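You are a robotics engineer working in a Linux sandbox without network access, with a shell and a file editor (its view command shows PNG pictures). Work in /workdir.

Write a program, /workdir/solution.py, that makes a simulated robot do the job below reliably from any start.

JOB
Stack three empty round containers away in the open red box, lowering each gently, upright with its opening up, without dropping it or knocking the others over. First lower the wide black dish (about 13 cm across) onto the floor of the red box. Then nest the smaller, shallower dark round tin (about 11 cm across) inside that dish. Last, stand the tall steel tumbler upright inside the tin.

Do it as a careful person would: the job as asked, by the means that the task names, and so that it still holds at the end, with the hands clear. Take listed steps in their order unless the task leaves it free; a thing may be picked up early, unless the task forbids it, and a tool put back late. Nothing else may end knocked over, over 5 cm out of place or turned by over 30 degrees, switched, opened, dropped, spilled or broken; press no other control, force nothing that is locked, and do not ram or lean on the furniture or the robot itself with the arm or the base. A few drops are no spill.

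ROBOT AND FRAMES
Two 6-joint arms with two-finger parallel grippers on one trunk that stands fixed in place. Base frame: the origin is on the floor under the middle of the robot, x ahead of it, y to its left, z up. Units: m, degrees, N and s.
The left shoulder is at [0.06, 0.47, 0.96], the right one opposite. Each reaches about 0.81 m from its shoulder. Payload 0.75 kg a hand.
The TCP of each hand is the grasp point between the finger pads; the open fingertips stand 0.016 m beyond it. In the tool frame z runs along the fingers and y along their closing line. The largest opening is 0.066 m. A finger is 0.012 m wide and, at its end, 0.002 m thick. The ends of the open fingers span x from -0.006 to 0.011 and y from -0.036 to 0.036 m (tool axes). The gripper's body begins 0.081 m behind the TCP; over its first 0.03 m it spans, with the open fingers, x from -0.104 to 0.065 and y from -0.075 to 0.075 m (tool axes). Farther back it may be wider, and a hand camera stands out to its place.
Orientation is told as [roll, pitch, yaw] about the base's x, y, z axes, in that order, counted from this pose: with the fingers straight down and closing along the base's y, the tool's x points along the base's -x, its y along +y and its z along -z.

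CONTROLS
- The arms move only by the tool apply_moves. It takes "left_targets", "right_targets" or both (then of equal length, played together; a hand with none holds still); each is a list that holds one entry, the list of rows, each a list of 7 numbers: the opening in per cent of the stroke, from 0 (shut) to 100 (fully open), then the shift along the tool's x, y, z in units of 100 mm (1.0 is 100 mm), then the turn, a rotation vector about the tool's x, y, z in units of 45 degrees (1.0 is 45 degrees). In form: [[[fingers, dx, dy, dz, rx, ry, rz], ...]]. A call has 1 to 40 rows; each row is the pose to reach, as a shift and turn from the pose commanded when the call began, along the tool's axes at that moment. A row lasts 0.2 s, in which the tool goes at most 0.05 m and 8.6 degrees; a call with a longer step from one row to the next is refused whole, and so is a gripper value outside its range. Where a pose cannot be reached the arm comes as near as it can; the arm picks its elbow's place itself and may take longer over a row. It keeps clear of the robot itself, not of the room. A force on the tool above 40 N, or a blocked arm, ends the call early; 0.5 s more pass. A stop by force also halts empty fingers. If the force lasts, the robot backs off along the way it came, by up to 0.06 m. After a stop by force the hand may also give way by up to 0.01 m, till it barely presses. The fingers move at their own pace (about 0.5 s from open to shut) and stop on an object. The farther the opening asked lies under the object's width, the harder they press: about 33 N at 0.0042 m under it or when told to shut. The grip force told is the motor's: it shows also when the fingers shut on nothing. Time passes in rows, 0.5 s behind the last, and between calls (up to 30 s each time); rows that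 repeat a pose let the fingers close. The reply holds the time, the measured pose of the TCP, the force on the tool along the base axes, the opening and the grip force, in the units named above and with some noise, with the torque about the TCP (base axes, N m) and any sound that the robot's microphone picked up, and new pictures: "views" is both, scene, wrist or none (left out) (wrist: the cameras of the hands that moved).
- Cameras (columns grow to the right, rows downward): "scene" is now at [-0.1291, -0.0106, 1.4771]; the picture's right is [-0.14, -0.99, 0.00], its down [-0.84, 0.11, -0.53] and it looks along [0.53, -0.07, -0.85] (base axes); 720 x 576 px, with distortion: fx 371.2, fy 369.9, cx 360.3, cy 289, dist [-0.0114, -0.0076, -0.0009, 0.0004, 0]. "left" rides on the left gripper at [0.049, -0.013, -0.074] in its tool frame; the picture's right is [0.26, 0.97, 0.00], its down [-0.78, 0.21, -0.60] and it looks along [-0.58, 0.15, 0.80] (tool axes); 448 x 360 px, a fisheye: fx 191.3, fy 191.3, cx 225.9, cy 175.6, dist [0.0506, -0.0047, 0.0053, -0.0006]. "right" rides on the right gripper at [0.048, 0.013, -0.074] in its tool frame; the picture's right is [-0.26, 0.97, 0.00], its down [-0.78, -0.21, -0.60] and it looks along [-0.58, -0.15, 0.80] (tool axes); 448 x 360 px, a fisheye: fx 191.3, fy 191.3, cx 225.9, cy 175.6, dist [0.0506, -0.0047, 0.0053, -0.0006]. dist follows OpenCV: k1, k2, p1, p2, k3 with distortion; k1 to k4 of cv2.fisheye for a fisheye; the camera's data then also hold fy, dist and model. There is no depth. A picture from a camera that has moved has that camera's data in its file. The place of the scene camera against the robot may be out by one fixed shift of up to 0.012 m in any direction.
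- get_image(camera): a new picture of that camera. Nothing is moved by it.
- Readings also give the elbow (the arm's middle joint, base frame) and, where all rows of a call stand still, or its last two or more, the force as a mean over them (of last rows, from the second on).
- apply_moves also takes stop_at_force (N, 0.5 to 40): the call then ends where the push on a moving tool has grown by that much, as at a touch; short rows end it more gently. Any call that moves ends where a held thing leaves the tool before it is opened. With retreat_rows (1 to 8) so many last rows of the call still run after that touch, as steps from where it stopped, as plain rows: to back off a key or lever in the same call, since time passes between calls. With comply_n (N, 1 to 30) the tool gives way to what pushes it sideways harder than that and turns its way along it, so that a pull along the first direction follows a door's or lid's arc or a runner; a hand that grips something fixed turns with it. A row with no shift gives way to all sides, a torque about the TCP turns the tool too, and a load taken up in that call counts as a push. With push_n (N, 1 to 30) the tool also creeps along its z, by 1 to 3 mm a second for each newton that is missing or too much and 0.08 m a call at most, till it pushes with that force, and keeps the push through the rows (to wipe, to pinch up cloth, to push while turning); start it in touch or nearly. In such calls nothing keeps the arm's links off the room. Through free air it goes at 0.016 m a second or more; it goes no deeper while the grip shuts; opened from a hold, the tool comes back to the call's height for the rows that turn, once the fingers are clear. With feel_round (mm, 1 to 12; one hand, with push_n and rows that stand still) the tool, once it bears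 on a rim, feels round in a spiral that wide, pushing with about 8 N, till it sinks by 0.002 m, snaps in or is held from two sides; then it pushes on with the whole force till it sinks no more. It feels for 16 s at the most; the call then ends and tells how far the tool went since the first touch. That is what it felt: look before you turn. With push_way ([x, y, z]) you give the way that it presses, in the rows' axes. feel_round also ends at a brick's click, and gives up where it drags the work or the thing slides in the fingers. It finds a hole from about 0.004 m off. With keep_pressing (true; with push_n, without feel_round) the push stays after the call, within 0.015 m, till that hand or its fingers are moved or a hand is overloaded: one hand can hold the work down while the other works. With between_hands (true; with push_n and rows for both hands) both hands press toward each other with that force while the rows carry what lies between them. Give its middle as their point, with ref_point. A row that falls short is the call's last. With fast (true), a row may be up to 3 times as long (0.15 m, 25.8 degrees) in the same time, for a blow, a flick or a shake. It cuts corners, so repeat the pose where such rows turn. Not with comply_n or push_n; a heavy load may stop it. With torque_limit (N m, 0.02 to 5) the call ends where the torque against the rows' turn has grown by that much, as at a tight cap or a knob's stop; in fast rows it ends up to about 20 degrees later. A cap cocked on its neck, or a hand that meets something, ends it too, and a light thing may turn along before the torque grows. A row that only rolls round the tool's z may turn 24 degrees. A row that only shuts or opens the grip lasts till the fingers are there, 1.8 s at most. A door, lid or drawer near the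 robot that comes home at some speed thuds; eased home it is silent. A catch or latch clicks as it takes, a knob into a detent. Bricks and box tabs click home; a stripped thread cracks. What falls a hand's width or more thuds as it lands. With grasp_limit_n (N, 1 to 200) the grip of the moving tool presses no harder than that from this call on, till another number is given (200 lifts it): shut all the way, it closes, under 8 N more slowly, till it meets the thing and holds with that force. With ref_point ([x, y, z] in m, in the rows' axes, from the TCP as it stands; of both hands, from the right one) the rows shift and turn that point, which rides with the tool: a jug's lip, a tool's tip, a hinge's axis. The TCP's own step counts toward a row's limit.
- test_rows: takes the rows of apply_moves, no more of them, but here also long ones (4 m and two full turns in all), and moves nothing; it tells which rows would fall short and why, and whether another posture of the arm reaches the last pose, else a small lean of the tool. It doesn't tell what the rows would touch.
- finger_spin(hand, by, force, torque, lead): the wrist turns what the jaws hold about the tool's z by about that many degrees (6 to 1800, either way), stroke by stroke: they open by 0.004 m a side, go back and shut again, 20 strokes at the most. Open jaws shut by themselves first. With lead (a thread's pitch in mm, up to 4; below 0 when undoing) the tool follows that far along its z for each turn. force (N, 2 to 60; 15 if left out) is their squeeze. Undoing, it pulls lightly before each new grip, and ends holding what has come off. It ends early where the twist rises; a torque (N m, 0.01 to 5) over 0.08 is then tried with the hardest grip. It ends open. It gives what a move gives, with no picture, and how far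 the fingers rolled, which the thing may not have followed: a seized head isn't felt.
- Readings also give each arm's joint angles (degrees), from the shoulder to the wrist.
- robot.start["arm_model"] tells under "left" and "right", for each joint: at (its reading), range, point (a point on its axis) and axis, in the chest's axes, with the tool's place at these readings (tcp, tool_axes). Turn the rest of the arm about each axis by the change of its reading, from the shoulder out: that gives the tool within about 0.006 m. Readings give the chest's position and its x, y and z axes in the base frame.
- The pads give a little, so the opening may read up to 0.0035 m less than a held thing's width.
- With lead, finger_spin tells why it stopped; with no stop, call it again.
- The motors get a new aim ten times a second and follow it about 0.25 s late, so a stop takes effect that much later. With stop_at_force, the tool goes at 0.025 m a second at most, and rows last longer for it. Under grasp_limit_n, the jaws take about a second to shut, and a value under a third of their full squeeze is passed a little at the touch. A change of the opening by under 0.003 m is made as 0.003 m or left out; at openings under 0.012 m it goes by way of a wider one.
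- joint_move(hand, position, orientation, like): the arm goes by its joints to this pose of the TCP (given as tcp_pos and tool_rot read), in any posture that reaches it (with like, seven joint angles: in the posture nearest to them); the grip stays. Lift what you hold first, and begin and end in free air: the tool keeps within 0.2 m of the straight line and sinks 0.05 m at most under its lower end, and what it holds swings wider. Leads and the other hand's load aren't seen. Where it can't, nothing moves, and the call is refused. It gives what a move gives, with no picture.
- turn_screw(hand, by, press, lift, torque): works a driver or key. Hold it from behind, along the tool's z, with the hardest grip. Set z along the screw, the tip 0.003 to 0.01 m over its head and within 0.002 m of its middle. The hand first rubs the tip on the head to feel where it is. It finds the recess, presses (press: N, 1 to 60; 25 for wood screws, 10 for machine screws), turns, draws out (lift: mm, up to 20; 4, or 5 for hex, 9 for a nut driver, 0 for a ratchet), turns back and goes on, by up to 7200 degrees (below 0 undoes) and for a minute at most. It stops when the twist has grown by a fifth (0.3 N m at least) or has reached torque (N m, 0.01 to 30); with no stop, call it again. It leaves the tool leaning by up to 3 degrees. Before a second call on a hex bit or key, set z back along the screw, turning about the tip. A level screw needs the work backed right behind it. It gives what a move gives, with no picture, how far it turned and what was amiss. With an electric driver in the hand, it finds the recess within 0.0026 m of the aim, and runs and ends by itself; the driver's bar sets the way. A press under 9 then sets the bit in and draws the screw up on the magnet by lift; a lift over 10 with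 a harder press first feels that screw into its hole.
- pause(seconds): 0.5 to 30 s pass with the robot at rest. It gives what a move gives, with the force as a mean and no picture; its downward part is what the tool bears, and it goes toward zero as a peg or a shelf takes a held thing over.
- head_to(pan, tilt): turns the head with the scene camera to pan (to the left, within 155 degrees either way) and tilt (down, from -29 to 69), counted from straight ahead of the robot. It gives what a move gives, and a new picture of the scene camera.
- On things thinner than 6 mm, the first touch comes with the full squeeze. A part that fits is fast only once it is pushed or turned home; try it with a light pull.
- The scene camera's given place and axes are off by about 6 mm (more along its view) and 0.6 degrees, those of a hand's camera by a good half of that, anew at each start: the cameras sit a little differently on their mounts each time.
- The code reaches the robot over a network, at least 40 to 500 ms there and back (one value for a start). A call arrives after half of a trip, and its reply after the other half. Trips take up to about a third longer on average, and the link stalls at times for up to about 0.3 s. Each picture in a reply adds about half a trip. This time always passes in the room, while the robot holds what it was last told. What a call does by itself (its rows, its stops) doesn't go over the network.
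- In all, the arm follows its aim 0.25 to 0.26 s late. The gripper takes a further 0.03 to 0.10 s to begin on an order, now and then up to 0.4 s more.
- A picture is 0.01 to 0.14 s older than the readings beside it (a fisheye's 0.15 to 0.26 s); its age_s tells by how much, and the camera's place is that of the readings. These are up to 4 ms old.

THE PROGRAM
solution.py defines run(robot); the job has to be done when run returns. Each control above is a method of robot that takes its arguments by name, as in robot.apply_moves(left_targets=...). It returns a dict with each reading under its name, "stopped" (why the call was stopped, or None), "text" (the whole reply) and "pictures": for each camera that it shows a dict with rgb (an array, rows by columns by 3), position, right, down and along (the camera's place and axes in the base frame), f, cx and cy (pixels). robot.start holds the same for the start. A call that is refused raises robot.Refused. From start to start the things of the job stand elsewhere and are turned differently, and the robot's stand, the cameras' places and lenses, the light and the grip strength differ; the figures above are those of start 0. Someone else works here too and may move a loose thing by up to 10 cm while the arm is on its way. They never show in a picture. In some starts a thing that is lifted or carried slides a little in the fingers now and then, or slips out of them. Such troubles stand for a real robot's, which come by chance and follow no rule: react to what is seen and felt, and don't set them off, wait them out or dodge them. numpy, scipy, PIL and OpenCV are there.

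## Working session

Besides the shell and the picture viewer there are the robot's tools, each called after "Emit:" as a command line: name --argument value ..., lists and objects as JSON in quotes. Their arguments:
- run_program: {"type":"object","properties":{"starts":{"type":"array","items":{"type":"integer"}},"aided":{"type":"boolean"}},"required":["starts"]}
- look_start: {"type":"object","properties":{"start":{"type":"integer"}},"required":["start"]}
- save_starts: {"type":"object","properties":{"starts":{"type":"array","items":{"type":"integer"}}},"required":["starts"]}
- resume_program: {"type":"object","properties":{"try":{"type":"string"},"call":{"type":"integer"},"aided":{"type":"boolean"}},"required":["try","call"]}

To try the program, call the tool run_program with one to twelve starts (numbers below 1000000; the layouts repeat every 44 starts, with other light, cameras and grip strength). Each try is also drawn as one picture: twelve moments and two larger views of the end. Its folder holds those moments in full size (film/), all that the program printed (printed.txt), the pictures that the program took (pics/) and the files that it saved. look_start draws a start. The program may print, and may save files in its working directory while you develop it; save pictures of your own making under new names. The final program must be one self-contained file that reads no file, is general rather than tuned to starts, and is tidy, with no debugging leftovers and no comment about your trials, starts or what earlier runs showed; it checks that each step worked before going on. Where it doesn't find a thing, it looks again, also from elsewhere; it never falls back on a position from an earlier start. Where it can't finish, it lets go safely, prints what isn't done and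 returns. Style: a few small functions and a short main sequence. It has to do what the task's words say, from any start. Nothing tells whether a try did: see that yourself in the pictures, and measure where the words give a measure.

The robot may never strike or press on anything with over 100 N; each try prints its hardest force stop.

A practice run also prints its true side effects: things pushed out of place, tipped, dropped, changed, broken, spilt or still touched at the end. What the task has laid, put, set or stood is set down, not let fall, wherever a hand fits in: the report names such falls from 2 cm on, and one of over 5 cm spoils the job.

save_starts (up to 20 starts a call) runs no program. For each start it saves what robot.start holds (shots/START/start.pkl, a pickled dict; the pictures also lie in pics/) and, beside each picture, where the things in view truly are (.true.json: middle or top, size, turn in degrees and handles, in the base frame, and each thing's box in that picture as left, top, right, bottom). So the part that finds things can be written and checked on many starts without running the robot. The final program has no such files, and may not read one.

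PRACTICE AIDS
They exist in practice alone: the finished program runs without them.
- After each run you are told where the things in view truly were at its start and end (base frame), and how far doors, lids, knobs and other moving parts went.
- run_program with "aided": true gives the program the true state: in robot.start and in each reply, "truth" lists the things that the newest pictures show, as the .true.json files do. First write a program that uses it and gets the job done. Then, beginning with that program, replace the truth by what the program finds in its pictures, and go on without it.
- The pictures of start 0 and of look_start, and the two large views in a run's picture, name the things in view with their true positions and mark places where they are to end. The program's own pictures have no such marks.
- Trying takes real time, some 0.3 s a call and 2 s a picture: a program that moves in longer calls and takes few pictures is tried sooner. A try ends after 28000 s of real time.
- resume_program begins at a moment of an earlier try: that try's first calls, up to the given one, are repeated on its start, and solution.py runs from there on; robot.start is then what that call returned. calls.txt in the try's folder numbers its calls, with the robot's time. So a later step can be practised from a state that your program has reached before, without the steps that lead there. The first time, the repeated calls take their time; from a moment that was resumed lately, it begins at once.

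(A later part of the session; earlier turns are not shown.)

```bash
cd /workdir/dev; ls; cat build.sh; wc -l p*.py dbg.py; cat p1_geo.py p2_vis.py
```

```text
a1.py
a2.py
a3.py
boxcal.py
build.sh
calls.py
cam.py
dbg.py
e1.py
e2.py
e3.py
e4.py
e5.py
e6.py
events.py
exp_lib.py
fr.npy
fr.py
kin.py
mock.py
mont.py
mount.pkl
p1_geo.py
p2_vis.py
p3_kin.py
p4_arm.py
p5_bench.py
p6_plan.py
p7_main.py
plan0.py
plan1.py
replay.py
shadow.py
show.py
steps.py
summ.py
t1.py
t10.py
t11.py
t12.py
t13.py
t14.py
t15.py
t16.py
t17.py
t18.py
t19.py
t2.py
t20.py
t21.py
t22.py
t23.py
t24.py
t25.py
t26.py
t27.py
t3.py
t4.py
t5.py
t6.py
t7.py
t8.py
t9.py
t_common.py
v0.py
v1.py
#!/bin/bash
cd /workdir/dev; cat p[1-7]_*.py > ../solution.py
[ "$1" = final ] || cat dbg.py >> ../solution.py
python -m py_compile ../solution.py && wc -l ../solution.py; rm -rf ../__pycache__
  136 p1_geo.py
  188 p2_vis.py
  101 p3_kin.py
  189 p4_arm.py
  116 p5_bench.py
  135 p6_plan.py
  159 p7_main.py
   49 plan0.py
   74 plan1.py
   77 dbg.py
 1224 total
"""Stack a dish, a tin and a tumbler in a red box."""
import collections

import cv2
import numpy as np
from scipy.spatial.transform import Rotation

TABLE = 0.75
UP = np.array([0.0, 0.0, 1.0])


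# ---------------------------------------------------------------- frames and shapes

def frame(position=(0, 0, 0), rotation=np.eye(3)):
    """A pose as a 4 x 4 matrix, or a stack of them."""
    position = np.asarray(position, float)
    pose = np.zeros(np.broadcast_shapes(position.shape[:-1], rotation.shape[:-2]) + (4, 4))
    pose[..., :3, :3], pose[..., :3, 3], pose[..., 3, 3] = rotation, position, 1
    return pose


def turn(axes, degrees):
    return Rotation.from_euler(axes, degrees, degrees=True).as_matrix()


def carry(pose, points):
    """Points given in a frame (or in each of a stack of frames), in the parent frame."""
    return points @ np.swapaxes(pose[..., :3, :3], -1, -2) + pose[..., None, :3, 3]


def raised(pose, height):
    return frame(height * UP) @ pose


def rotation_between(a, b):
    """The turn from pose a to pose b about the parent's axes, as a vector in degrees."""
    return Rotation.from_matrix(b[..., :3, :3] @ a[:3, :3].T).as_rotvec(degrees=True)


def gap_between(a, b):
    """The distance and the angle between two poses."""
    return np.linalg.norm(b[:3, 3] - a[:3, 3]), np.linalg.norm(rotation_between(a, b))


def ring(radius, height, count=64):
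    angle = np.linspace(0, 2 * np.pi, count + 1)
    return np.column_stack([radius * np.cos(angle), radius * np.sin(angle), height + 0 * angle])


def polyline(corners, spacing):
    """Short segments (n x 2 x 3) along the line through the corners."""
    pieces = []
    for a, b in zip(np.array(corners[:-1]), np.array(corners[1:])):
        points = np.linspace(a, b, max(2, int(np.linalg.norm(b - a) / spacing) + 1))
        pieces.append(np.stack([points[:-1], points[1:]], 1))
    return np.concatenate(pieces)


class Cup:
    """A round open container, pinched by its wall at one of the depths; its origin is the middle of its foot."""

    def __init__(self, name, rim, foot, height, floor, flare, depths, release):
        self.name, self.rim, self.foot, self.height, self.floor = name, rim, foot, height, floor
        self.flare, self.depths, self.release = flare, depths, release

    def hull(self, margin=0.0):
        return np.vstack([ring(self.rim + margin, self.height + margin, 24), ring(self.foot + margin, -margin, 24)])

    def outside(self, p):
        """How far points lie outside the wall, and how high the wall is there."""
        radius = self.foot + (self.rim - self.foot) * np.minimum(p[..., 2] / self.height, 1)
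        return np.hypot(p[..., 0], p[..., 1]) - radius + 0.0003, self.height

    def edges(self, eye):
        """The rim, the floor's edge and, where the eye sees the outer wall, its flanks and its foot."""
        lines = [polyline(ring(*circle), 1) for circle in ((self.rim, self.height), self.floor)]
        reach = (self.foot + (self.rim - self.foot) * eye[2] / self.height) / np.hypot(*eye[:2])
        if reach < 0.95:
            angle = np.arctan2(eye[1], eye[0]) + np.arccos(reach) * np.linspace(-1, 1, int(20 * np.arccos(reach)))
            way = np.column_stack([np.cos(angle), np.sin(angle), 0 * angle])
            top = self.rim * way + self.height * UP
            lines.append(polyline([top[0], *(self.foot * way), top[-1]], 0.005))
        return np.concatenate(lines)


class Bin:
    """The red box; its origin is the middle of its foot and its x points to the low front wall."""
    name, height, front, gap = 'red box', 0.125, 0.067, 0.063
    top, foot, floor = (0.116, 0.074), (0.112, 0.070), 0.004

    def outside(self, p):
        share = np.minimum(p[..., 2] / self.height, 1)
        u, v = (abs(p[..., i]) - self.foot[i] - (self.top[i] - self.foot[i]) * share + 0.001 for i in (0, 1))
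        return np.maximum(u, v), np.where((p[..., 0] > 0.1) & (abs(p[..., 1]) < self.gap), self.front, self.height)

    def inside(self, p):
        """How far points that come down into the box stay from its walls."""
        x, y, z = np.moveaxis(p, -1, 0)
        within = np.minimum(np.minimum(0.071 - abs(y), 0.111 - x), x + 0.101)
        over_front = np.minimum(np.minimum(self.gap - abs(y), z - self.front), x + 0.101)
        return np.maximum(np.maximum(within, over_front), z - self.height)

    def faces(self):
        (a, b), (c, d), h, g = self.top, self.foot, self.height, self.gap
        front, back = [(a, b + 0.001, h), (c, d, 0)], [(-a, b - 0.001, h), (-c, d, 0)]
        halves = [(a, g, self.front), (a, g, h), *front], back, [back[1], front[1]]
        side = np.array([*front, *back[::-1]])
        faces = [side, side * (1, -1, 1), *[np.vstack([half, np.array(half[::-1]) * (1, -1, 1)]) for half in halves]]
        return [polyline([*corners, corners[0]], 0.007) for corners in faces]

    def edges(self, eye):
        segments = np.concatenate(self.faces())
        return segments[np.unique(segments.mean(1).round(5), axis=0, return_index=True)[1]]


class Fingers:
    """The outline of the open fingertips in the tool's frame."""
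    height = 0.0

    def outside(self, p):
        return np.ones(p.shape[:-1]), 0

    def edges(self, eye):
        return mirrored(polyline([(0.0153, 0.0495, -0.018), (0.0085, 0.0334, 0.0172),
                                  (-0.0012, 0.033, 0.0156), (-0.0175, 0.0375, -0.03)], 0.002))


def mirrored(points):
    return np.concatenate([points, points * [1, -1, 1]])


BOX = Bin()
DISH = Cup('dish', rim=0.0655, foot=0.058, height=0.046, floor=(0.0577, 0.0035), flare=11, depths=(0.022, 0.015), release=20)
TIN = Cup('tin', rim=0.0527, foot=0.0530, height=0.032, floor=(0.0526, 0.0012), flare=1, depths=(0.014,), release=14)
TUMBLER = Cup('tumbler', rim=0.0368, foot=0.028, height=0.114, floor=(0.0234, 0.003), flare=4, depths=(0.025,), release=30)
STACK = DISH, TIN, TUMBLER


# ---------------------------------------------------------------- seeing

Fit = collections.namedtuple('Fit', 'pose score count covariance')


def nudged(pose, pivot, change):
    """A pose shifted by change[:3] and turned about the pivot by change[3:] (degrees)."""
    return frame(pivot + change[:3], Rotation.from_rotvec(change[3:], degrees=True).as_matrix()) @ frame(-pivot) @ pose


def top_of(shape, pose):
    return pose[:3, 3] + shape.height * pose[:3, 2]


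def hides(shape, pose, points, eye):
    """Which points a thing hides from the eye."""
    points, eye = carry(np.linalg.inv(pose), points), carry(np.linalg.inv(pose), eye[None])[0]
    way = eye - points
    start, end = np.clip(np.add.outer([-0.002, shape.height + 0.002], -points[:, 2]) / np.maximum(way[:, 2], 1e-3), 0, 1)
    ray = points[:, None] + way[:, None] * np.linspace(start, end, 41)[1:].T[..., None]
    outside, top = shape.outside(ray)
    solid = (ray[..., 2] < top - 0.001) & (ray[..., 2] > 0)
    through_wall = ((outside[:, 1:] * outside[:, :-1] < 0) & solid[:, 1:] & solid[:, :-1]).any(1)
    return through_wall | (points[:, 2] < -0.002) & (outside[:, 0] < 0)


class View:
    """A picture with its camera model and its maps of edge directions."""

    def __init__(self, picture):
        self.picture = picture
        self.look_from(camera_of(picture))
        rgb = np.log(picture['rgb'].astype(np.float32) + 10)
        self.redness = np.clip((rgb[..., 0] - rgb[..., 1:].max(2) - 0.2) / 0.8, 0, 1)
        self.grey_edges, self.red_edges = edge_map(rgb.mean(2), 0.01), edge_map(self.redness, 0.05)
        self.clear = np.ones_like(self.redness)
        if picture['model'] == 'fisheye':
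            v, u = np.indices(self.clear.shape)
            self.clear[np.hypot(u - picture['cx'], v - picture['cy']) > 1.17 * picture['f']] = 0

    def look_from(self, camera):
        self.eye, self.axes = camera[:3, 3], camera[:3, :3]
        return self

    def cover(self, points, margin):
        """Leave out the part of the picture that a convex body with these corners takes, and some pixels more."""
        outline = cv2.convexHull(self.project(points).astype(np.int32))
        cv2.fillConvexPoly(self.clear, outline, 0)
        cv2.polylines(self.clear, [outline], True, 0, 2 * margin)

    def project(self, points):
        x, y, z = np.moveaxis((points - self.eye) @ self.axes, -1, 0)
        pic, k, r = self.picture, self.picture['dist'], np.hypot(x, y) + 1e-9
        if pic['model'] == 'fisheye':
            t = np.minimum(np.arctan2(r, z), 1.6)
            bent = t * np.polyval([k[3], k[2], k[1], k[0], 1], t * t)
        else:
            t = np.tan(np.minimum(np.arctan2(r, z), 1.1))
            bent = t * np.polyval([k[4], k[1], k[0], 1], t * t)
        return np.stack([pic['cx'] + pic['f'] * bent * x / r, pic['cy'] + pic['fy'] * bent * y / r], -1)

    def trace(self, pose, edges):
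        """The pixels and the normals of a thing's edges."""
        a, b = self.project(carry(pose, edges[:, 0])), self.project(carry(pose, edges[:, 1]))
        normal = (b - a)[..., ::-1] * [1, -1]
        return (a + b) / 2, normal / (np.linalg.norm(normal, axis=-1, keepdims=True) + 1e-9)

    def on_outline(self, shape, pose, edges):
        """Which edges have the thing on one side only."""
        filled = np.zeros_like(self.clear)
        for face in shape.faces():
            cv2.fillPoly(filled, [(16 * self.project(carry(pose, face[:, 0]))).astype(np.int32)], 1, shift=4)
        pixels, normal = self.trace(pose, edges)
        return np.ptp(sample(filled, np.array([pixels + 2 * normal, pixels - 2 * normal])), axis=0) > 0.7

    def seen_edges(self, shape, pose, others=()):
        edges = shape.edges(carry(np.linalg.inv(pose), self.eye[None])[0])
        points = carry(pose, edges.mean(1))
        seen = sample(self.clear, self.project(points)[None])[0] > 0.99
        if shape is BOX:
            seen &= self.on_outline(shape, pose, edges)
        else:
            seen &= ~hides(shape, pose, points, self.eye)
        for thing in others:
            seen &= ~hides(*thing, points, self.eye)
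        return edges[seen]

    def refine(self, shape, guess, spread, others=(), pivot=None):
        """Pull a thing's pose onto the edges near it; the score is the share of its edges found."""
        field, spread = self.red_edges if shape is BOX else self.grey_edges, np.array(spread, float)
        pivot = top_of(shape, guess) if pivot is None else pivot
        x, near = np.zeros(6), shape is BOX or self.picture['model'] == 'fisheye'
        for width in np.geomspace(4 if near else 1.6, 1.2, 8):
            poses = np.array([nudged(guess, pivot, (x + d) * spread) for d in np.vstack([np.zeros(6), np.eye(6) / 100])])
            edges = self.seen_edges(shape, poses[0], others)
            if len(edges) < 12:
                return Fit(guess, 0.0, 0, np.diag(spread ** 2))
            (pixels, *shifted), (normal, *_) = self.trace(poses, edges)
            slope = 100 * ((shifted - pixels) * normal).sum(2).T
            offsets = np.linspace(-2.5, 2.5, 21) * width
            for _ in range(3):
                across = response(field, pixels[:, None] + offsets[:, None] * normal[:, None], normal[:, None])
                pull = np.maximum(across, 0) ** 2 * np.exp(-0.5 * (offsets / width) ** 2) * width / 4
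                weight = pull.sum(1) / (pull.sum(1) + 0.15) / (2 * width) ** 2
                covariance = np.linalg.inv(slope.T * weight @ slope + np.eye(6))
                step = covariance @ (slope.T @ (weight * (pull @ offsets) / (pull.sum(1) + 1e-9)) - x)
                x, pixels = x + step, pixels + (slope @ step)[:, None] * normal
        score = np.clip(across[:, 8:13].max(1) / 0.6, -1, 1).mean()
        return Fit(nudged(guess, pivot, x * spread), score, len(edges), covariance * np.outer(spread, spread))

    def find(self, shape, poses, spread, others=(), pivot=None, tries=4):
        """The best fit of a thing, starting from the likeliest of many poses."""
        field = cv2.GaussianBlur(self.red_edges if shape is BOX else self.grey_edges, (0, 0), 2 if shape is BOX else 1.2)
        field *= self.clear[..., None]
        edges = shape.edges(carry(np.linalg.inv(poses[len(poses) // 2]), self.eye[None])[0])[::2]
        score = np.concatenate([response(field, *self.trace(poses[i:i + 2000], edges)).mean(1)
                                for i in range(0, len(poses), 2000)])
        fits = []
        for _ in range(tries):
            best = poses[score.argmax()]
            fits.append(self.refine(shape, best, spread, others, pivot))
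            score[(np.linalg.norm(poses[:, :3, 3] - best[:3, 3], axis=1) < 0.01) & (poses[:, :3, 0] @ best[:3, 0] > 0.9)] = -1
        return max(fits, key=lambda fit: fit.score * fit.count ** 0.5)


def camera_of(picture):
    return frame(picture['position'], np.column_stack([picture[k] for k in ('right', 'down', 'along')]))


def edge_map(image, noise):
    """The gradient with its angle doubled, scaled so that any clean edge gives about 1."""
    image = cv2.GaussianBlur(image, (0, 0), 0.6)
    gx, gy = cv2.Sobel(image, -1, 1, 0) / 8, cv2.Sobel(image, -1, 0, 1) / 8
    power = cv2.GaussianBlur(gx * gx + gy * gy, (0, 0), 2.5) + noise ** 2
    return np.dstack([gx * gx - gy * gy, 2 * gx * gy]) / (2.5 * power[..., None])


def sample(image, pixels):
    return cv2.remap(image, pixels.astype(np.float32), None, cv2.INTER_LINEAR)


def response(field, pixels, normal):
    """How clearly the picture shows an edge with this normal at these pixels."""
    found, nx, ny = sample(field, pixels), normal[..., 0], normal[..., 1]
    return found[..., 0] * (nx * nx - ny * ny) + found[..., 1] * 2 * nx * ny


def grid(*ranges):
    return np.stack(np.meshgrid(*ranges, indexing='ij'), -1).reshape(-1, len(ranges))


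def distance_to(shape, pose, points):
    """How far points are from a thing taken as solid."""
    local = carry(np.linalg.inv(pose), points)
    return np.maximum(shape.outside(local)[0], local[..., 2] - shape.height)


FLAT = (0.005, 0.005, 0.0001, 0.01, 0.01, 4)
HALF_TURN = frame(rotation=turn('z', 180))


def search_table(view, shape, others):
    """The best fit of a thing that stands anywhere on the table, clear of the others."""
    step = 0.008 if shape is BOX else 0.004
    spots = grid(np.arange(0.28, 0.72, step), np.arange(-0.68, 0.62, step), [TABLE])
    if shape is BOX:
        filled = cv2.morphologyEx(cv2.blur(view.redness, (5, 5)), cv2.MORPH_CLOSE, np.ones((71, 71)))
        spots = spots[sample(cv2.blur(filled, (31, 31)), view.project(spots + 0.06 * UP)[None])[0] > 0.35]
        yaws = np.tile(np.arange(0, 360, 8), len(spots))
        spots = np.repeat(spots, 45, axis=0)
    else:
        for other in others:
            spots = spots[distance_to(*other, spots) > shape.foot - 0.012]
        yaws = np.degrees(np.arctan2(spots[:, 1] - view.eye[1], spots[:, 0] - view.eye[0]))
    if len(spots) == 0:
        return Fit(None, 0.0, 0, None)
    return view.find(shape, frame(spots, turn('z', yaws[:, None])), FLAT, others, tries=8)


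def table_edge(view, nearest):
    """The x of the table's front edge: the last long line before the nearest thing."""
    xs = np.arange(0.2, nearest, 0.002)
    line = polyline([(0, -0.45, TABLE), (0, 0.45, TABLE)], 0.005)
    strength = np.max([response(view.grey_edges, *view.trace(frame(np.outer(xs, [1, 0, 0]), turn('z', a)), line)).mean(1)
                       for a in np.arange(-2, 2.1, 0.5)], 0)
    return xs[strength > 0.5][-1] if (strength > 0.5).any() else nearest
```

```bash
cd /workdir/dev; cat p3_kin.py p4_arm.py
```

```text
# ---------------------------------------------------------------- the arms' geometry

UPPER, FORE, HAND, REACH = 0.3059, 0.3000, 0.1997, 0.595
STRAIGHT = 58  # degrees of the elbow's bend under which the arm counts as nearly straight
SHOULDERS = {'left': np.array([0.06, 0.47, 0.96]), 'right': np.array([0.06, -0.47, 0.96])}
DOWN = np.diag([-1.0, 1.0, -1.0])


def wrist_of(pose):
    return pose[..., :3, 3] - HAND * pose[..., :3, 2]


def joints_of(pose, side):
    """Waist, shoulder, elbow and the wrist's three angles (degrees) for a stack of tool poses."""
    w = wrist_of(pose) - SHOULDERS[side]
    d = np.linalg.norm(w, axis=-1)
    waist, slope = np.arctan2(w[:, 1], w[:, 0]), np.arccos(w[:, 2] / d)
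    upper = slope - np.arccos(np.minimum((UPPER ** 2 + d * d - FORE ** 2) / (2 * UPPER * d), 1))
    fore = slope + np.arccos(np.minimum((FORE ** 2 + d * d - UPPER ** 2) / (2 * FORE * d), 1))
    wrist = Rotation.from_euler('ZY', np.column_stack([waist, fore])).inv() * Rotation.from_matrix(pose[:, :3, :3])
    return np.degrees(np.column_stack([waist, upper, fore - upper, wrist.as_euler('ZYZ')]))


def links_of(joints, side):
    """The frame behind each joint, and last the tool's, for one set of joint angles."""
    frames = [frame(SHOULDERS[side])]
    for axis, angle, length in zip('zyyzyzz', [*joints, 0], (0, 0, UPPER, FORE, 0, 0, HAND)):
        frames.append(frames[-1] @ frame(length * UP, turn(axis, angle)))
    return np.array(frames[1:])


def joint_torques(links, force, torque):
    """The motors' spare torques: the arm's three show, damped, in the force, the wrist's three in the torque."""
    axes = np.array([links[j, :3, column] for j, column in enumerate((2, 1, 1, 2, 1, 2))])
    levers = np.cross(axes[:3], links[3, :3, 3] - links[:3, :3, 3])
    return np.r_[levers @ force + 0.05 ** 2 * np.linalg.pinv(levers.T) @ force, axes[3:] @ torque]


def stretch_of(pose, side):
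    return np.linalg.norm(wrist_of(pose) - SHOULDERS[side], axis=-1)


def within_reach(pose, pivot, side):
    """The pose, leant about the pivot as little as brings the wrist within reach."""
    axis = np.cross(wrist_of(pose) - pivot, SHOULDERS[side] - pivot)
    for angle in np.arange(0, 45, 0.25):
        leant = nudged(pose, pivot, np.r_[0, 0, 0, angle * axis / np.linalg.norm(axis)])
        if stretch_of(leant, side) < REACH:
            break
    return leant


def path_between(start, end, side, pace):
    """Poses on the straight way, turning as the wrist can and drawn in where they would be out of reach."""
    (waist, *_, roll, pitch, spin), (end_waist, *_, end_roll, end_pitch, end_spin) = joints_of(np.array([start, end]), side)
    yaw = end_waist - waist - (end_spin - spin)
    rest = rotation_between(start, frame(rotation=turn('z', -yaw)) @ end)
    count = max(1, gap_between(start, end)[0] / pace, (np.linalg.norm(rest + yaw * UP) + np.hypot(*rest[:2])) / 5)
    share = np.linspace(0, 1, int(np.ceil(count)) + 1)[:, None]
    poses = frame(start[:3, 3] + share * (end[:3, 3] - start[:3, 3]),
                  turn('z', share * yaw) @ Rotation.from_rotvec(share * rest, degrees=True).as_matrix() @ start[:3, :3])
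    wrist = wrist_of(poses) - SHOULDERS[side]
    limit = np.sqrt(max(REACH, stretch_of(start, side)) ** 2 - wrist[:, 2:] ** 2)
    poses[:, :2, 3] -= wrist[:, :2] * np.maximum(1 - limit / np.hypot(wrist[:, :1], wrist[:, 1:2]), 0)
    return poses


def staggered(joints, side):
    """A path of joint angles on which shoulder and elbow take turns where they would turn against each other
    with the arm nearly straight: their friction would add up to a force reading that stops the arm."""
    steps = np.diff(joints, axis=0)
    opposed = np.flatnonzero((steps[:, 1] * steps[:, 2] < 0) & (np.minimum(joints[1:, 2], joints[:-1, 2]) < STRAIGHT))
    if len(opposed) == 0:
        return joints
    first, last = joints[opposed[0]], joints[opposed[-1] + 1]
    corner = (first + last) / 2
    lift = abs(first - last)[1:3] / 2
    corner[1:5] += -lift[0], -lift[1], 0, lift.sum()
    legs = []
    for a, b in ((first, corner), (corner, last)):
        distance, angle = gap_between(links_of(a, side)[-1], links_of(b, side)[-1])
        legs.append(np.linspace(a, b, int(max(distance / 0.015, angle / 5)) + 2)[1:])
    return np.vstack([joints[:opposed[0] + 1], *legs, joints[opposed[-1] + 2:]])


def finger_points(opening, count=6):
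    """Points round the finger on the tool's +y side."""
    tip, root = np.array([0.004, opening / 2, 0.016]), np.array([0, opening / 2, -0.05])
    return np.concatenate([np.linspace(tip + (0.006 * x, 0.003 * y, 0), root + (0.028 * x, 0.027 * y, 0), count)
                           for x in (-1, 1) for y in (0, 1)])


def gripper_points(opening):
    """Points on the fingers, on their rail and on the two cameras, in the tool's frame."""
    lines = [[(x, 0.008, -0.081), (x, 0.075, -0.081), (x, 0.075, -0.105)] for x in (-0.021, 0.021)]
    lines += [[(-0.035, 0.022, -0.085), (-0.05, 0.022, -0.118), (-0.104, 0.022, -0.099), (-0.118, 0.022, -0.135)],
              [(0.035, 0.026, -0.083), (0.055, 0.026, -0.072), (0.066, 0.026, -0.085)]]
    body = np.unique(np.concatenate([polyline(line, 0.014) for line in lines]).reshape(-1, 3), axis=0)
    return mirrored(np.vstack([finger_points(opening), body]))


# ---------------------------------------------------------------- moving

COMPLIANCE = np.array([0.5, 0.42, 0.22, 1.3, 0.7, 0.0])  # degrees of give per N m at each joint
FRICTION = np.array([0.35, 3.2, 2.5, 0.09, 0.4, 0.0])  # N m
IDLE = np.array([0, 1.1, 0.45, 0, 0, 0])  # the middle of the torques that friction holds
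TOUCH = -5.0  # the shoulder's torque when the hand bears down with some 6 N
LEGIBLE = np.array([0, 1, 1, 0, 1, 0])  # joints whose friction stands out from the readings' noise
PINCH = np.array([0.004, 0.0, 0.010])  # where the pads bear, in the tool's frame
TRAVEL = TABLE + BOX.height + 0.022  # whatever travels stays above this
OPEN, PICK, SHUT = 100, 45, 0  # per cent of the stroke
STROKE = 0.066
HOLD_SPREAD, HOLD_OK, GATE = (0.002, 0.001, 0.002, 2, 1, 1), 0.55, 20


class Mishap(Exception):
    """A step did not go as expected."""


class Arm:
    """One arm, with what its hand holds and how far its true pose lies from the one that it reads."""

    def __init__(self, robot, side):
        self.robot, self.side, self.grip = robot, side, OPEN
        self.cup, self.gripped, self.hold, self.mount_errors = None, None, None, []
        self.error, self.doubt = np.zeros(6), np.diag([0.012, 0.012, 0.006, 4, 3, 3]) ** 2
        self.torque = np.zeros(6)
        self.note(robot.start)
        self.told_mount = np.linalg.inv(self.read) @ camera_of(robot.start['pictures'][side])
        self.camera(robot.start['pictures'][side])

    def note(self, reply):
        position, angles, force, torque, self.width = (
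            reply[f'{self.side}_{name}'] for name in ('tcp_pos', 'tool_rot', 'force', 'ft_torque', 'grip_width'))
        self.read = frame(position, turn('xyz', angles) @ DOWN)
        self.joints = joints_of(self.read[None], self.side)[0]
        self.torque = np.where(LEGIBLE, joint_torques(links_of(self.joints, self.side), force, torque), self.torque)

    def waist(self, poses):
        wrist = wrist_of(poses) - SHOULDERS[self.side]
        return Rotation.from_rotvec(np.arctan2(wrist[..., 1:2], wrist[..., :1]) * UP).as_matrix()

    def corrected(self, poses, sign):
        """True poses for those that the arm reads (sign 1), or the other way round (sign -1)."""
        twist = Rotation.from_rotvec(sign * self.waist(poses) @ self.error[3:], degrees=True).as_matrix()
        return frame(poses[..., :3, 3] + sign * self.error[:3], twist @ poses[..., :3, :3])

    @property
    def pose(self):
        return self.corrected(self.read, 1)

    def correct(self, thing, expected, fit):
        """Learn the arm's error from where its camera sees a thing whose place is known (a Kalman step)."""
        top, waist = top_of(thing, expected), self.waist(self.read)
        lever = np.cross(waist.T, top - self.pose[:3, 3]).T * np.pi / 180
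        effect = -np.block([[np.eye(3), lever], [np.zeros((3, 3)), waist]])
        tilt = 1.0 if thing.height > 0.1 else 3.0
        noise = 6 * fit.covariance + np.diag([0.001, 0.001, 0.002, tilt, tilt, 0.7 if thing is BOX else 90]) ** 2
        trust = np.linalg.inv(effect @ self.doubt @ effect.T + noise)
        surprise = np.r_[top_of(thing, fit.pose) - top, rotation_between(expected, fit.pose)]
        if not self.cup or surprise @ trust @ surprise < GATE:
            gain = self.doubt @ effect.T @ trust
            self.error, self.doubt = self.error + gain @ surprise, self.doubt - gain @ effect @ self.doubt

    def camera(self, picture):
        """A hand picture in the tool's frame with the fingers masked; open fingers tell how the camera sits."""
        self.read = camera_of(picture) @ np.linalg.inv(self.told_mount)
        mount = frame((0.0487, -0.0128 * np.sign(SHOULDERS[self.side][1]), -0.0744), self.told_mount[:3, :3])
        view = View(picture).look_from(mount)
        if self.grip == OPEN:
            shifts = frame(grid(*[np.arange(-0.008, 0.0081, 0.001)] * 3))
            self.mount_errors.append(view.find(Fingers(), shifts, [0.003] * 3 + [0.2] * 3).pose[:3, 3])
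        self.mount = frame(-np.median(self.mount_errors, axis=0)) @ mount
        for sign in (1, -1):
            view.look_from(self.mount).cover(finger_points(self.width) * (1, sign, 1), margin=5)
        return view

    def follow_cup(self, view):
        """Note how the cup lies in the fingers: as it was gripped, unless the picture clearly shows that it has slid."""
        def sought(shifts, turns, spread):
            holds = np.array([nudged(self.gripped, PINCH, change) for change in grid(*shifts, *turns, [0])])
            return view.find(self.cup, holds, spread, pivot=PINCH)

        near = (-0.004, -0.002, 0, 0.002, 0.004)
        fit = sought((near, [0], near), ([0], [0]), HOLD_SPREAD)
        if fit.score < HOLD_OK:
            slid = sought(([0], [0], np.arange(-0.004, 0.013, 0.004)), (np.arange(-6, 7, 2), np.arange(-30, 31, 2)), HOLD_SPREAD)
            if slid.score > max(fit.score + 0.2, 0.6):
                fit, self.gripped = slid, slid.pose
        self.hold = fit.pose if fit.score > 0.4 else self.hold

    def look(self):
        """A new hand picture in the bench's frame, with the fingers and what they hold left out."""
        view = self.camera(self.robot.get_image(camera=self.side)['pictures'][self.side])
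        if self.cup:
            self.follow_cup(view)
            view.cover(carry(self.hold, self.cup.hull()), margin=5)
        return view.look_from(self.pose @ self.mount)

    def send(self, shifts):
        """Play rows of poses, given in the tool's frame, and check that a held cup is still there."""
        turns = Rotation.from_matrix(shifts[:, :3, :3]).as_rotvec(degrees=True)
        rows = np.column_stack([np.full(len(shifts), self.grip), shifts[:, :3, 3] * 10, turns / 45])
        reply = self.robot.apply_moves(**{f'{self.side}_targets': [rows.tolist()]})
        before = self.read
        self.note(reply)
        distance, angle = gap_between(before, self.read)
        self.doubt = self.doubt + np.diag([0.004] * 3 + [1.2] * 3) ** 2 * (distance / 0.3 + angle / 120)
        if self.cup and self.width < 0.0007:
            name, self.cup = self.cup.name, None
            raise Mishap(f'the {name} slipped out of the {self.side} hand')
        if reply['stopped']:
            raise Mishap(f'the {self.side} arm was stopped: {reply["stopped"]}')

    def set_grip(self, grip):
        self.grip = grip
        self.send(np.array([np.eye(4)] * 4))

    def aim(self, target):
        """The reading to go for: that of the target, leant about the held cup if it is out of reach."""
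        read = self.corrected(target, -1)
        return within_reach(read, (read @ self.hold if self.cup else read)[:3, 3], self.side)

    def step(self, target, pace):
        """One call toward a pose; before a joint turns back, its command crosses the friction's dead band."""
        joints = staggered(joints_of(path_between(self.read, self.aim(target), self.side, pace), self.side), self.side)[:30]
        torque = self.torque
        commands = [joints[0] - COMPLIANCE * torque]
        for before, after in zip(joints, joints[1:]):
            way = np.sign((after - before).round(6)) * (np.ptp(joints, axis=0) > 0.1)
            share = np.where(way, 0.75, 0.3)
            if min(before[2], after[2]) < STRAIGHT:
                way[1:3] = np.sign(way[1:3].sum())
            slack = way * np.clip(way * (torque - IDLE) + share * FRICTION, 0, 2.2 * FRICTION)
            torque = torque - slack
            if abs(COMPLIANCE * slack).max() > 0.2:
                commands.append(before - COMPLIANCE * torque)
            commands.append(after - COMPLIANCE * torque)
        start, *poses = [links_of(command, self.side)[-1] for command in commands[:41]]
        self.torque = torque
        self.send(np.linalg.inv(start) @ poses)

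    def go(self, target, tolerance=0.002, pace=0.025):
        for _ in range(6):
            self.step(target, pace)
            distance, angle = gap_between(self.read, self.aim(target))
            if distance < tolerance and angle < 500 * tolerance:
                return
        if distance > 0.015:
            raise Mishap(f'the {self.side} arm stays {distance:.3f} m short')

    def lower(self, target, height, fine=0.0):
        """Go down to a height over the target or to a touch, under `fine` in small plain steps; tells the height reached."""
        for _ in range(30):
            now = self.pose[2, 3] - target[2, 3]
            if now < height + 0.002 or self.torque[1] < TOUCH:
                break
            if now > fine + 0.002:
                self.step(raised(target, max(now - 0.015, fine, height)), pace=0.004)
            else:
                self.send(np.linalg.inv(self.read) @ raised(self.read, np.array([[-0.002], [-0.004]])))
        return now

    def above(self, target):
        """The pose over a target at which the hand and its load pass over everything."""
        lift, points = 0, carry(self.hold, self.cup.hull()) if self.cup else gripper_points(STROKE)
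        for _ in range(3):
            lift += TRAVEL - carry(self.corrected(self.aim(raised(target, lift)), 1), points)[:, 2].min()
        return raised(target, lift)

    def rise(self):
        if self.above(self.pose)[2, 3] > self.pose[2, 3] + 0.005:
            self.go(self.above(self.pose), tolerance=0.006, pace=0.01)

    def park(self):
        """Rise and go to the side, out of the head camera's view; a held cup stays over the table."""
        self.rise()
        place = np.array([0.40, 0.45, 1.08] if self.cup else [0.28, 0.58, 1.08]) * np.sign(SHOULDERS[self.side])
        if np.linalg.norm(self.pose[:3, 3] - place) > 0.04:
            self.go(frame(place, self.pose[:3, :3] if self.cup else DOWN), tolerance=0.02)

    def clear_away(self):
        """Park with the fingers open; those that are shut on no cup open a little before they rise."""
        if not self.cup and self.grip == SHUT:
            self.set_grip(TIN.release)
        self.park()
        if not self.cup and self.grip != OPEN:
            self.set_grip(OPEN)
```

```bash
cd /workdir/dev; cat p5_bench.py p6_plan.py
```

```text
# ---------------------------------------------------------------- keeping track of the things

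HEAD_POSES = (0, 48), (-20, 52), (20, 52), (0, 38)
LEAST_SCORE = {BOX: 0.6, DISH: 0.7, TIN: 0.68, TUMBLER: 0.52}


class Bench:
    """Where the things stand, as the head's camera sees them; cups in the box go with it."""

    def __init__(self, robot):
        self.robot, self.poses, self.stacked, self.view, self.edge = robot, {}, [], None, None
        self.alarms, self.set_downs = {}, collections.Counter()

    def others(self, thing):
        return [(other, pose) for other, pose in self.poses.items() if other is not thing]

    def in_box(self, pose):
        return distance_to(BOX, self.poses[BOX], pose[:3, 3][None])[0] < 0

    def survey(self, held=None):
        """Find the box and the cups on the table, turning the head for other views while one is missing."""
        boxed = {cup: np.linalg.inv(self.poses[BOX]) @ pose for cup, pose in self.others(BOX) if self.in_box(pose)}
        things, sightings = [BOX] + [cup for cup in STACK if cup is not held and cup not in boxed], []
        for pan, tilt in HEAD_POSES:
            view, found = View(self.robot.head_to(pan=pan, tilt=tilt)['pictures']['scene']), {}
            for thing in things:
                fit = search_table(view, thing, list(found.items()))
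                if fit.score > LEAST_SCORE[thing]:
                    found[thing] = fit.pose
            if BOX in found:
                sightings.append((view, found))
            if len(found) == len(things):
                break
        if not sightings:
            raise Mishap('the red box is not in sight')
        self.view, found = max(sightings, key=lambda sighting: len(sighting[1]))
        if self.poses and found[BOX][:3, 0] @ self.poses[BOX][:3, 0] < 0:
            found[BOX] = self.view.refine(BOX, found[BOX] @ HALF_TURN, FLAT).pose
        self.edge = table_edge(self.view, min(pose[0, 3] for pose in found.values()))
        self.poses = {**found, **{cup: found[BOX] @ place for cup, place in boxed.items()}}

    def alarm(self, thing):
        """Raise a mishap for a thing that seems to have moved, unless that proved wrong at this place before."""
        if thing not in self.alarms or gap_between(self.alarms[thing], self.poses[thing])[0] > 0.015:
            self.alarms[thing] = self.poses[thing]
            raise Mishap(f'the {thing.name} seems to have moved')

    def check_unmoved(self, arm):
        """Compare what the arm leaves in the head camera's view with the last survey."""
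        view = View(self.robot.get_image(camera='scene')['pictures']['scene'])
        elbow, wrist = links_of(arm.joints, arm.side)[2:4, :3, 3]
        cube = grid(*[(-0.05, 0.05)] * 3)
        view.cover(np.vstack([elbow + cube, wrist + cube]), margin=5)
        view.cover(np.vstack([wrist + cube, carry(arm.pose, gripper_points(arm.width))]), margin=7)
        if arm.cup:
            view.cover(carry(arm.pose @ arm.hold, arm.cup.hull()), margin=7)
        self.view.clear = view.clear
        for thing, pose in self.poses.items():
            if thing is BOX or not self.in_box(pose):
                before, now = (each.refine(thing, pose, FLAT, self.others(thing)) for each in (self.view, view))
                if before.count > 40 and (now.score < 0.6 * before.score or gap_between(before.pose, now.pose)[0] > 0.008):
                    self.alarm(thing)

    def fit(self, view, thing, reach, tilt):
        """A thing's fit in a hand picture, sought within this reach of its place and this many degrees of level."""
        shifts = np.arange(-reach, reach + 0.001, 0.004)
        poses = frame(grid(shifts, shifts, (-0.002 * tilt, 0, 0.002 * tilt))) @ self.poses[thing]
        return view.find(thing, poses, (0.01, 0.01, 0.002 * tilt, tilt, tilt, 4), self.others(thing))

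    def sight(self, arm, things, reach):
        """Take the arm's bearings from things under its camera; an empty hand has to see them."""
        view = arm.look()
        for thing in things:
            fit = self.fit(view, thing, reach, tilt=2 if arm.cup else 4)
            if fit.score > 0.5:
                arm.correct(thing, self.poses[thing], fit)
                view.look_from(arm.pose @ arm.mount)
            elif not arm.cup:
                raise Mishap(f'the {arm.side} hand does not see the {thing.name}')
            elif fit.count > 30:
                self.alarm(thing)
        return view

    def settle_front(self, arm):
        """Tell the box's low front from its back, which only a look from above shows well."""
        view, fits = arm.look(), []
        for _ in range(2):
            self.poses[BOX] = self.poses[BOX] @ HALF_TURN
            fits.append(self.fit(view, BOX, 0.032, tilt=4))
        if fits[0].score > fits[1].score:
            self.poses[BOX] = self.poses[BOX] @ HALF_TURN

    def seat_on_stack(self):
        """The middle of the floor on which the next cup is to stand."""
        if not self.stacked:
            return raised(self.poses[BOX], BOX.floor)
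        return raised(self.poses[self.stacked[-1]], self.stacked[-1].floor[1])

    def inspect(self, view, cup):
        """Seek a cup in the box: level on its seat, which counts as stacked, or else leaning somewhere."""
        seat, room = self.seat_on_stack(), self.stacked[-1].foot - cup.foot + 0.008 if self.stacked else 0.06
        shifts = np.arange(-room, room + 0.001, 0.003)
        self.poses.pop(cup, None)
        level = view.find(cup, seat @ frame(grid(shifts, shifts, [0])), (0.005, 0.005, 0.002, 1, 1, 4), self.others(cup))
        if level.score > LEAST_SCORE[cup] and gap_between(seat, level.pose)[0] < room + 0.004:
            self.poses[cup] = frame((top_of(cup, level.pose) - top_of(cup, seat)) * (1, 1, 0)) @ seat
            self.stacked.append(cup)
            return
        x, y, way, lean = grid(np.arange(-0.08, 0.081, 0.005), np.arange(-0.04, 0.041, 0.005), np.arange(0, 360, 20), np.arange(0, 41, 5)).T
        places = np.column_stack([x, y, BOX.floor + cup.foot * np.sin(np.radians(lean))])
        poses = self.poses[BOX] @ frame(places, turn('ZYZ', np.column_stack([way, lean, -way])))
        leaning = view.find(cup, poses, (0.005, 0.005, 0.005, 4, 4, 4), self.others(cup), tries=8)
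        if leaning.score > LEAST_SCORE[cup] + 0.1:
            self.poses[cup] = leaning.pose


# ---------------------------------------------------------------- choosing grips and ways

HOPELESS = 60.0
FINGER_ROOM = np.array([0.002, 0, 0])  # the tin goes in off centre and dipped, to leave room for the outer finger


def excess(value, limit, scale):
    return (np.maximum(value - limit, 0) / scale) ** 4


def grips_of(cup):
    """Tool poses in the cup's frame that pinch its wall on the +x side, and their costs."""
    flip, tilt, depth = grid((0, 180), np.arange(-35, 36, 5), cup.depths).T
    rotation = turn('ZXY', np.column_stack([0 * tilt - 90, 0 * tilt - cup.flare, tilt])) @ DOWN @ turn('z', flip[:, None])
    along = np.column_stack([0 * depth - PINCH[0], 0 * depth, depth - 0.016])
    return frame((cup.rim - 0.0007, 0, cup.height), rotation) @ frame(along), 0.5 * (tilt / 20) ** 2 + 0.5 * (depth < cup.depths[0])


def grip_of(arm):
    """The grip in which the hand truly holds its cup, turned to the cup's +x side."""
    grip = np.linalg.inv(arm.hold)
    x, y, _ = carry(grip, PINCH[None])[0]
    return frame(rotation=turn('z', -np.degrees(np.arctan2(y, x)))) @ grip


def strain(arm, poses, lift):
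    """The cost of poses that take the arm to its limits, there or at the height of travel."""
    low = arm.corrected(poses, -1)
    cost = excess(stretch_of(low, arm.side), 0.565, 0.025) + excess(stretch_of(raised(low, lift), arm.side), 0.58, 0.035)
    near = cost < HOPELESS
    if near.any():
        *_, pitch, spin = joints_of(low[near], arm.side).T
        cost[near] += excess(abs(pitch - 70), 38, 10) + excess(abs(spin), 145, 15)
    return cost


def crowding(bench, cup, poses, seat, picking):
    """The cost of poses that bring the gripper near other things, or low over the bench behind the cup."""
    points = carry(poses, gripper_points(STROKE * (PICK if picking else cup.release) / 100))
    behind = np.hypot(points[..., 0], points[..., 1]) - np.hypot(*seat[:2, 3]) - cup.rim
    cost = excess(np.minimum(behind, TRAVEL - points[..., 2]).max(1), 0.005, 0.025) * (not bench.in_box(seat))
    for thing, pose in bench.others(cup):
        if thing is BOX and bench.in_box(seat):
            cost += 2 * excess(-BOX.inside(carry(np.linalg.inv(pose), points)).min(1), -0.016, 0.012)
        elif (picking or thing not in bench.stacked) and gap_between(pose, seat)[0] < 0.35:
            cost += 2 * excess(-distance_to(thing, pose, points).min(1), -0.024, 0.012)
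    return cost


def best_stances(bench, arms, cup, grips, seat, picking=False):
    """For each arm and grip, the cost and pose of the best stance: the hand's side, and how far the cup's far side dips."""
    nesting = cup is TIN and bench.in_box(seat) and not picking
    pivot = np.array([cup.rim, 0, cup.height] if picking else [cup.foot, 0, 0])
    side, dip = grid(np.arange(0, 360, 5 if bench.in_box(seat) else 15), (5, 8, 11) if nesting else (0, 5, 10)).T
    stances = frame(rotation=turn('z', side[:, None])) @ frame(pivot - nesting * FINGER_ROOM, turn('y', -dip[:, None])) @ frame(-pivot)
    poses = (seat @ stances @ grips[:, None]).reshape(-1, 4, 4)
    cost = np.array([strain(arm, poses, TRAVEL - seat[2, 3]) for arm in arms])
    near = (cost < HOPELESS).any(0)
    cost[:, near] += crowding(bench, cup, poses[near], seat, picking)
    cost = cost.reshape(len(arms), len(grips), -1) + ((dip - dip.min()) / 8) ** 2
    return cost.min(2), poses.reshape(len(grips), -1, 4, 4)[np.arange(len(grips)), cost.argmin(2)]


def seats_for(bench, arms, cup):
    """Where the cup may end, each place with what it costs to bring the next cup there."""
    if cup is not DISH:
        return [(bench.seat_on_stack(), 0)]
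    grips, awkward = grips_of(TIN)
    seats = [(bench.seat_on_stack() @ frame((x, 0, 0)), abs(x) * 10) for x in (-0.024, -0.012, 0, 0.012, 0.024, 0.032)]
    return [(seat, cost + (best_stances(bench, arms, TIN, grips, raised(seat, DISH.floor[1]))[0] + awkward).min())
            for seat, cost in seats]


def free_spots(bench, cup):
    """Places along the table's front where the cup can stand for a moment."""
    spots = grid(bench.edge + cup.foot + np.arange(0.012, 0.2, 0.025), np.arange(-0.32, 0.321, 0.02), [TABLE])
    for thing, pose in bench.others(cup):
        spots = spots[distance_to(thing, pose, spots) > cup.rim + 0.022]
    return frame(spots)


def toll_for(bench, cup):
    """The cost of setting a cup down on the way and taking it anew; it grows with every time."""
    return 3.0 * 1.5 ** bench.set_downs[cup]


def handovers(bench, arms, cup, direct, toll):
    """The free spots, the cost of going on from each, and for each arm and grip the cost of the best way by one."""
    (grips, awkward), spots = grips_of(cup), free_spots(bench, cup)
    costs = np.array([best_stances(bench, arms, cup, grips, spot)[0] for spot in spots]).reshape(-1, *direct.shape)
    by_spot = np.inf
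    for _ in range(3):
        onward = toll + (costs + awkward + np.minimum(direct, by_spot)).min((1, 2))
        by_spot = (costs + onward[:, None, None]).min(0, initial=np.inf)
    return spots, onward, by_spot


def direct_costs(bench, arms, cup, seats):
    """For each arm and grip, the cost of taking the cup to its end in one go."""
    return np.min([best_stances(bench, arms, cup, grips_of(cup)[0], seat)[0] + cost for seat, cost in seats], 0)


def plan_pick(bench, arms, cup):
    """The arm, its grip and its pose that start the cheapest way."""
    (grips, awkward), seats, toll = grips_of(cup), seats_for(bench, arms, cup), toll_for(bench, cup)
    cost, poses = best_stances(bench, arms, cup, grips, bench.poses[cup], picking=True)
    onward = direct_costs(bench, arms, cup, seats)
    if (cost + awkward + onward).min() > toll + onward.min():
        onward = np.minimum(onward, handovers(bench, arms, cup, onward, toll)[2])
    total = cost + awkward + onward
    which, grip = np.unravel_index(total.argmin(), total.shape)
    if cost[which, grip] > HOPELESS / 2:
        raise Mishap(f'neither hand can take the {cup.name} where it stands')
    return arms[which], grips[grip], poses[which, grip]


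def plan_place(bench, arms, arm):
    """The seat to which the hand takes its cup next, and the pose there: at the end, or on the way."""
    seats, toll = seats_for(bench, arms, arm.cup), toll_for(bench, arm.cup)
    direct = direct_costs(bench, arms, arm.cup, seats)
    best = best_seat(bench, arm, seats)
    if best[0] > toll + direct.min():
        spots, onward, _ = handovers(bench, arms, arm.cup, direct, toll)
        best = best_seat(bench, arm, [*seats, *zip(spots, onward)])
    return best[1:]


def best_seat(bench, arm, seats):
    options = []
    for seat, onward in seats:
        cost, pose = best_stances(bench, [arm], arm.cup, grip_of(arm)[None], seat)
        options.append((cost[0, 0] + onward, seat, pose[0, 0]))
    return min(options, key=lambda option: option[0])
```

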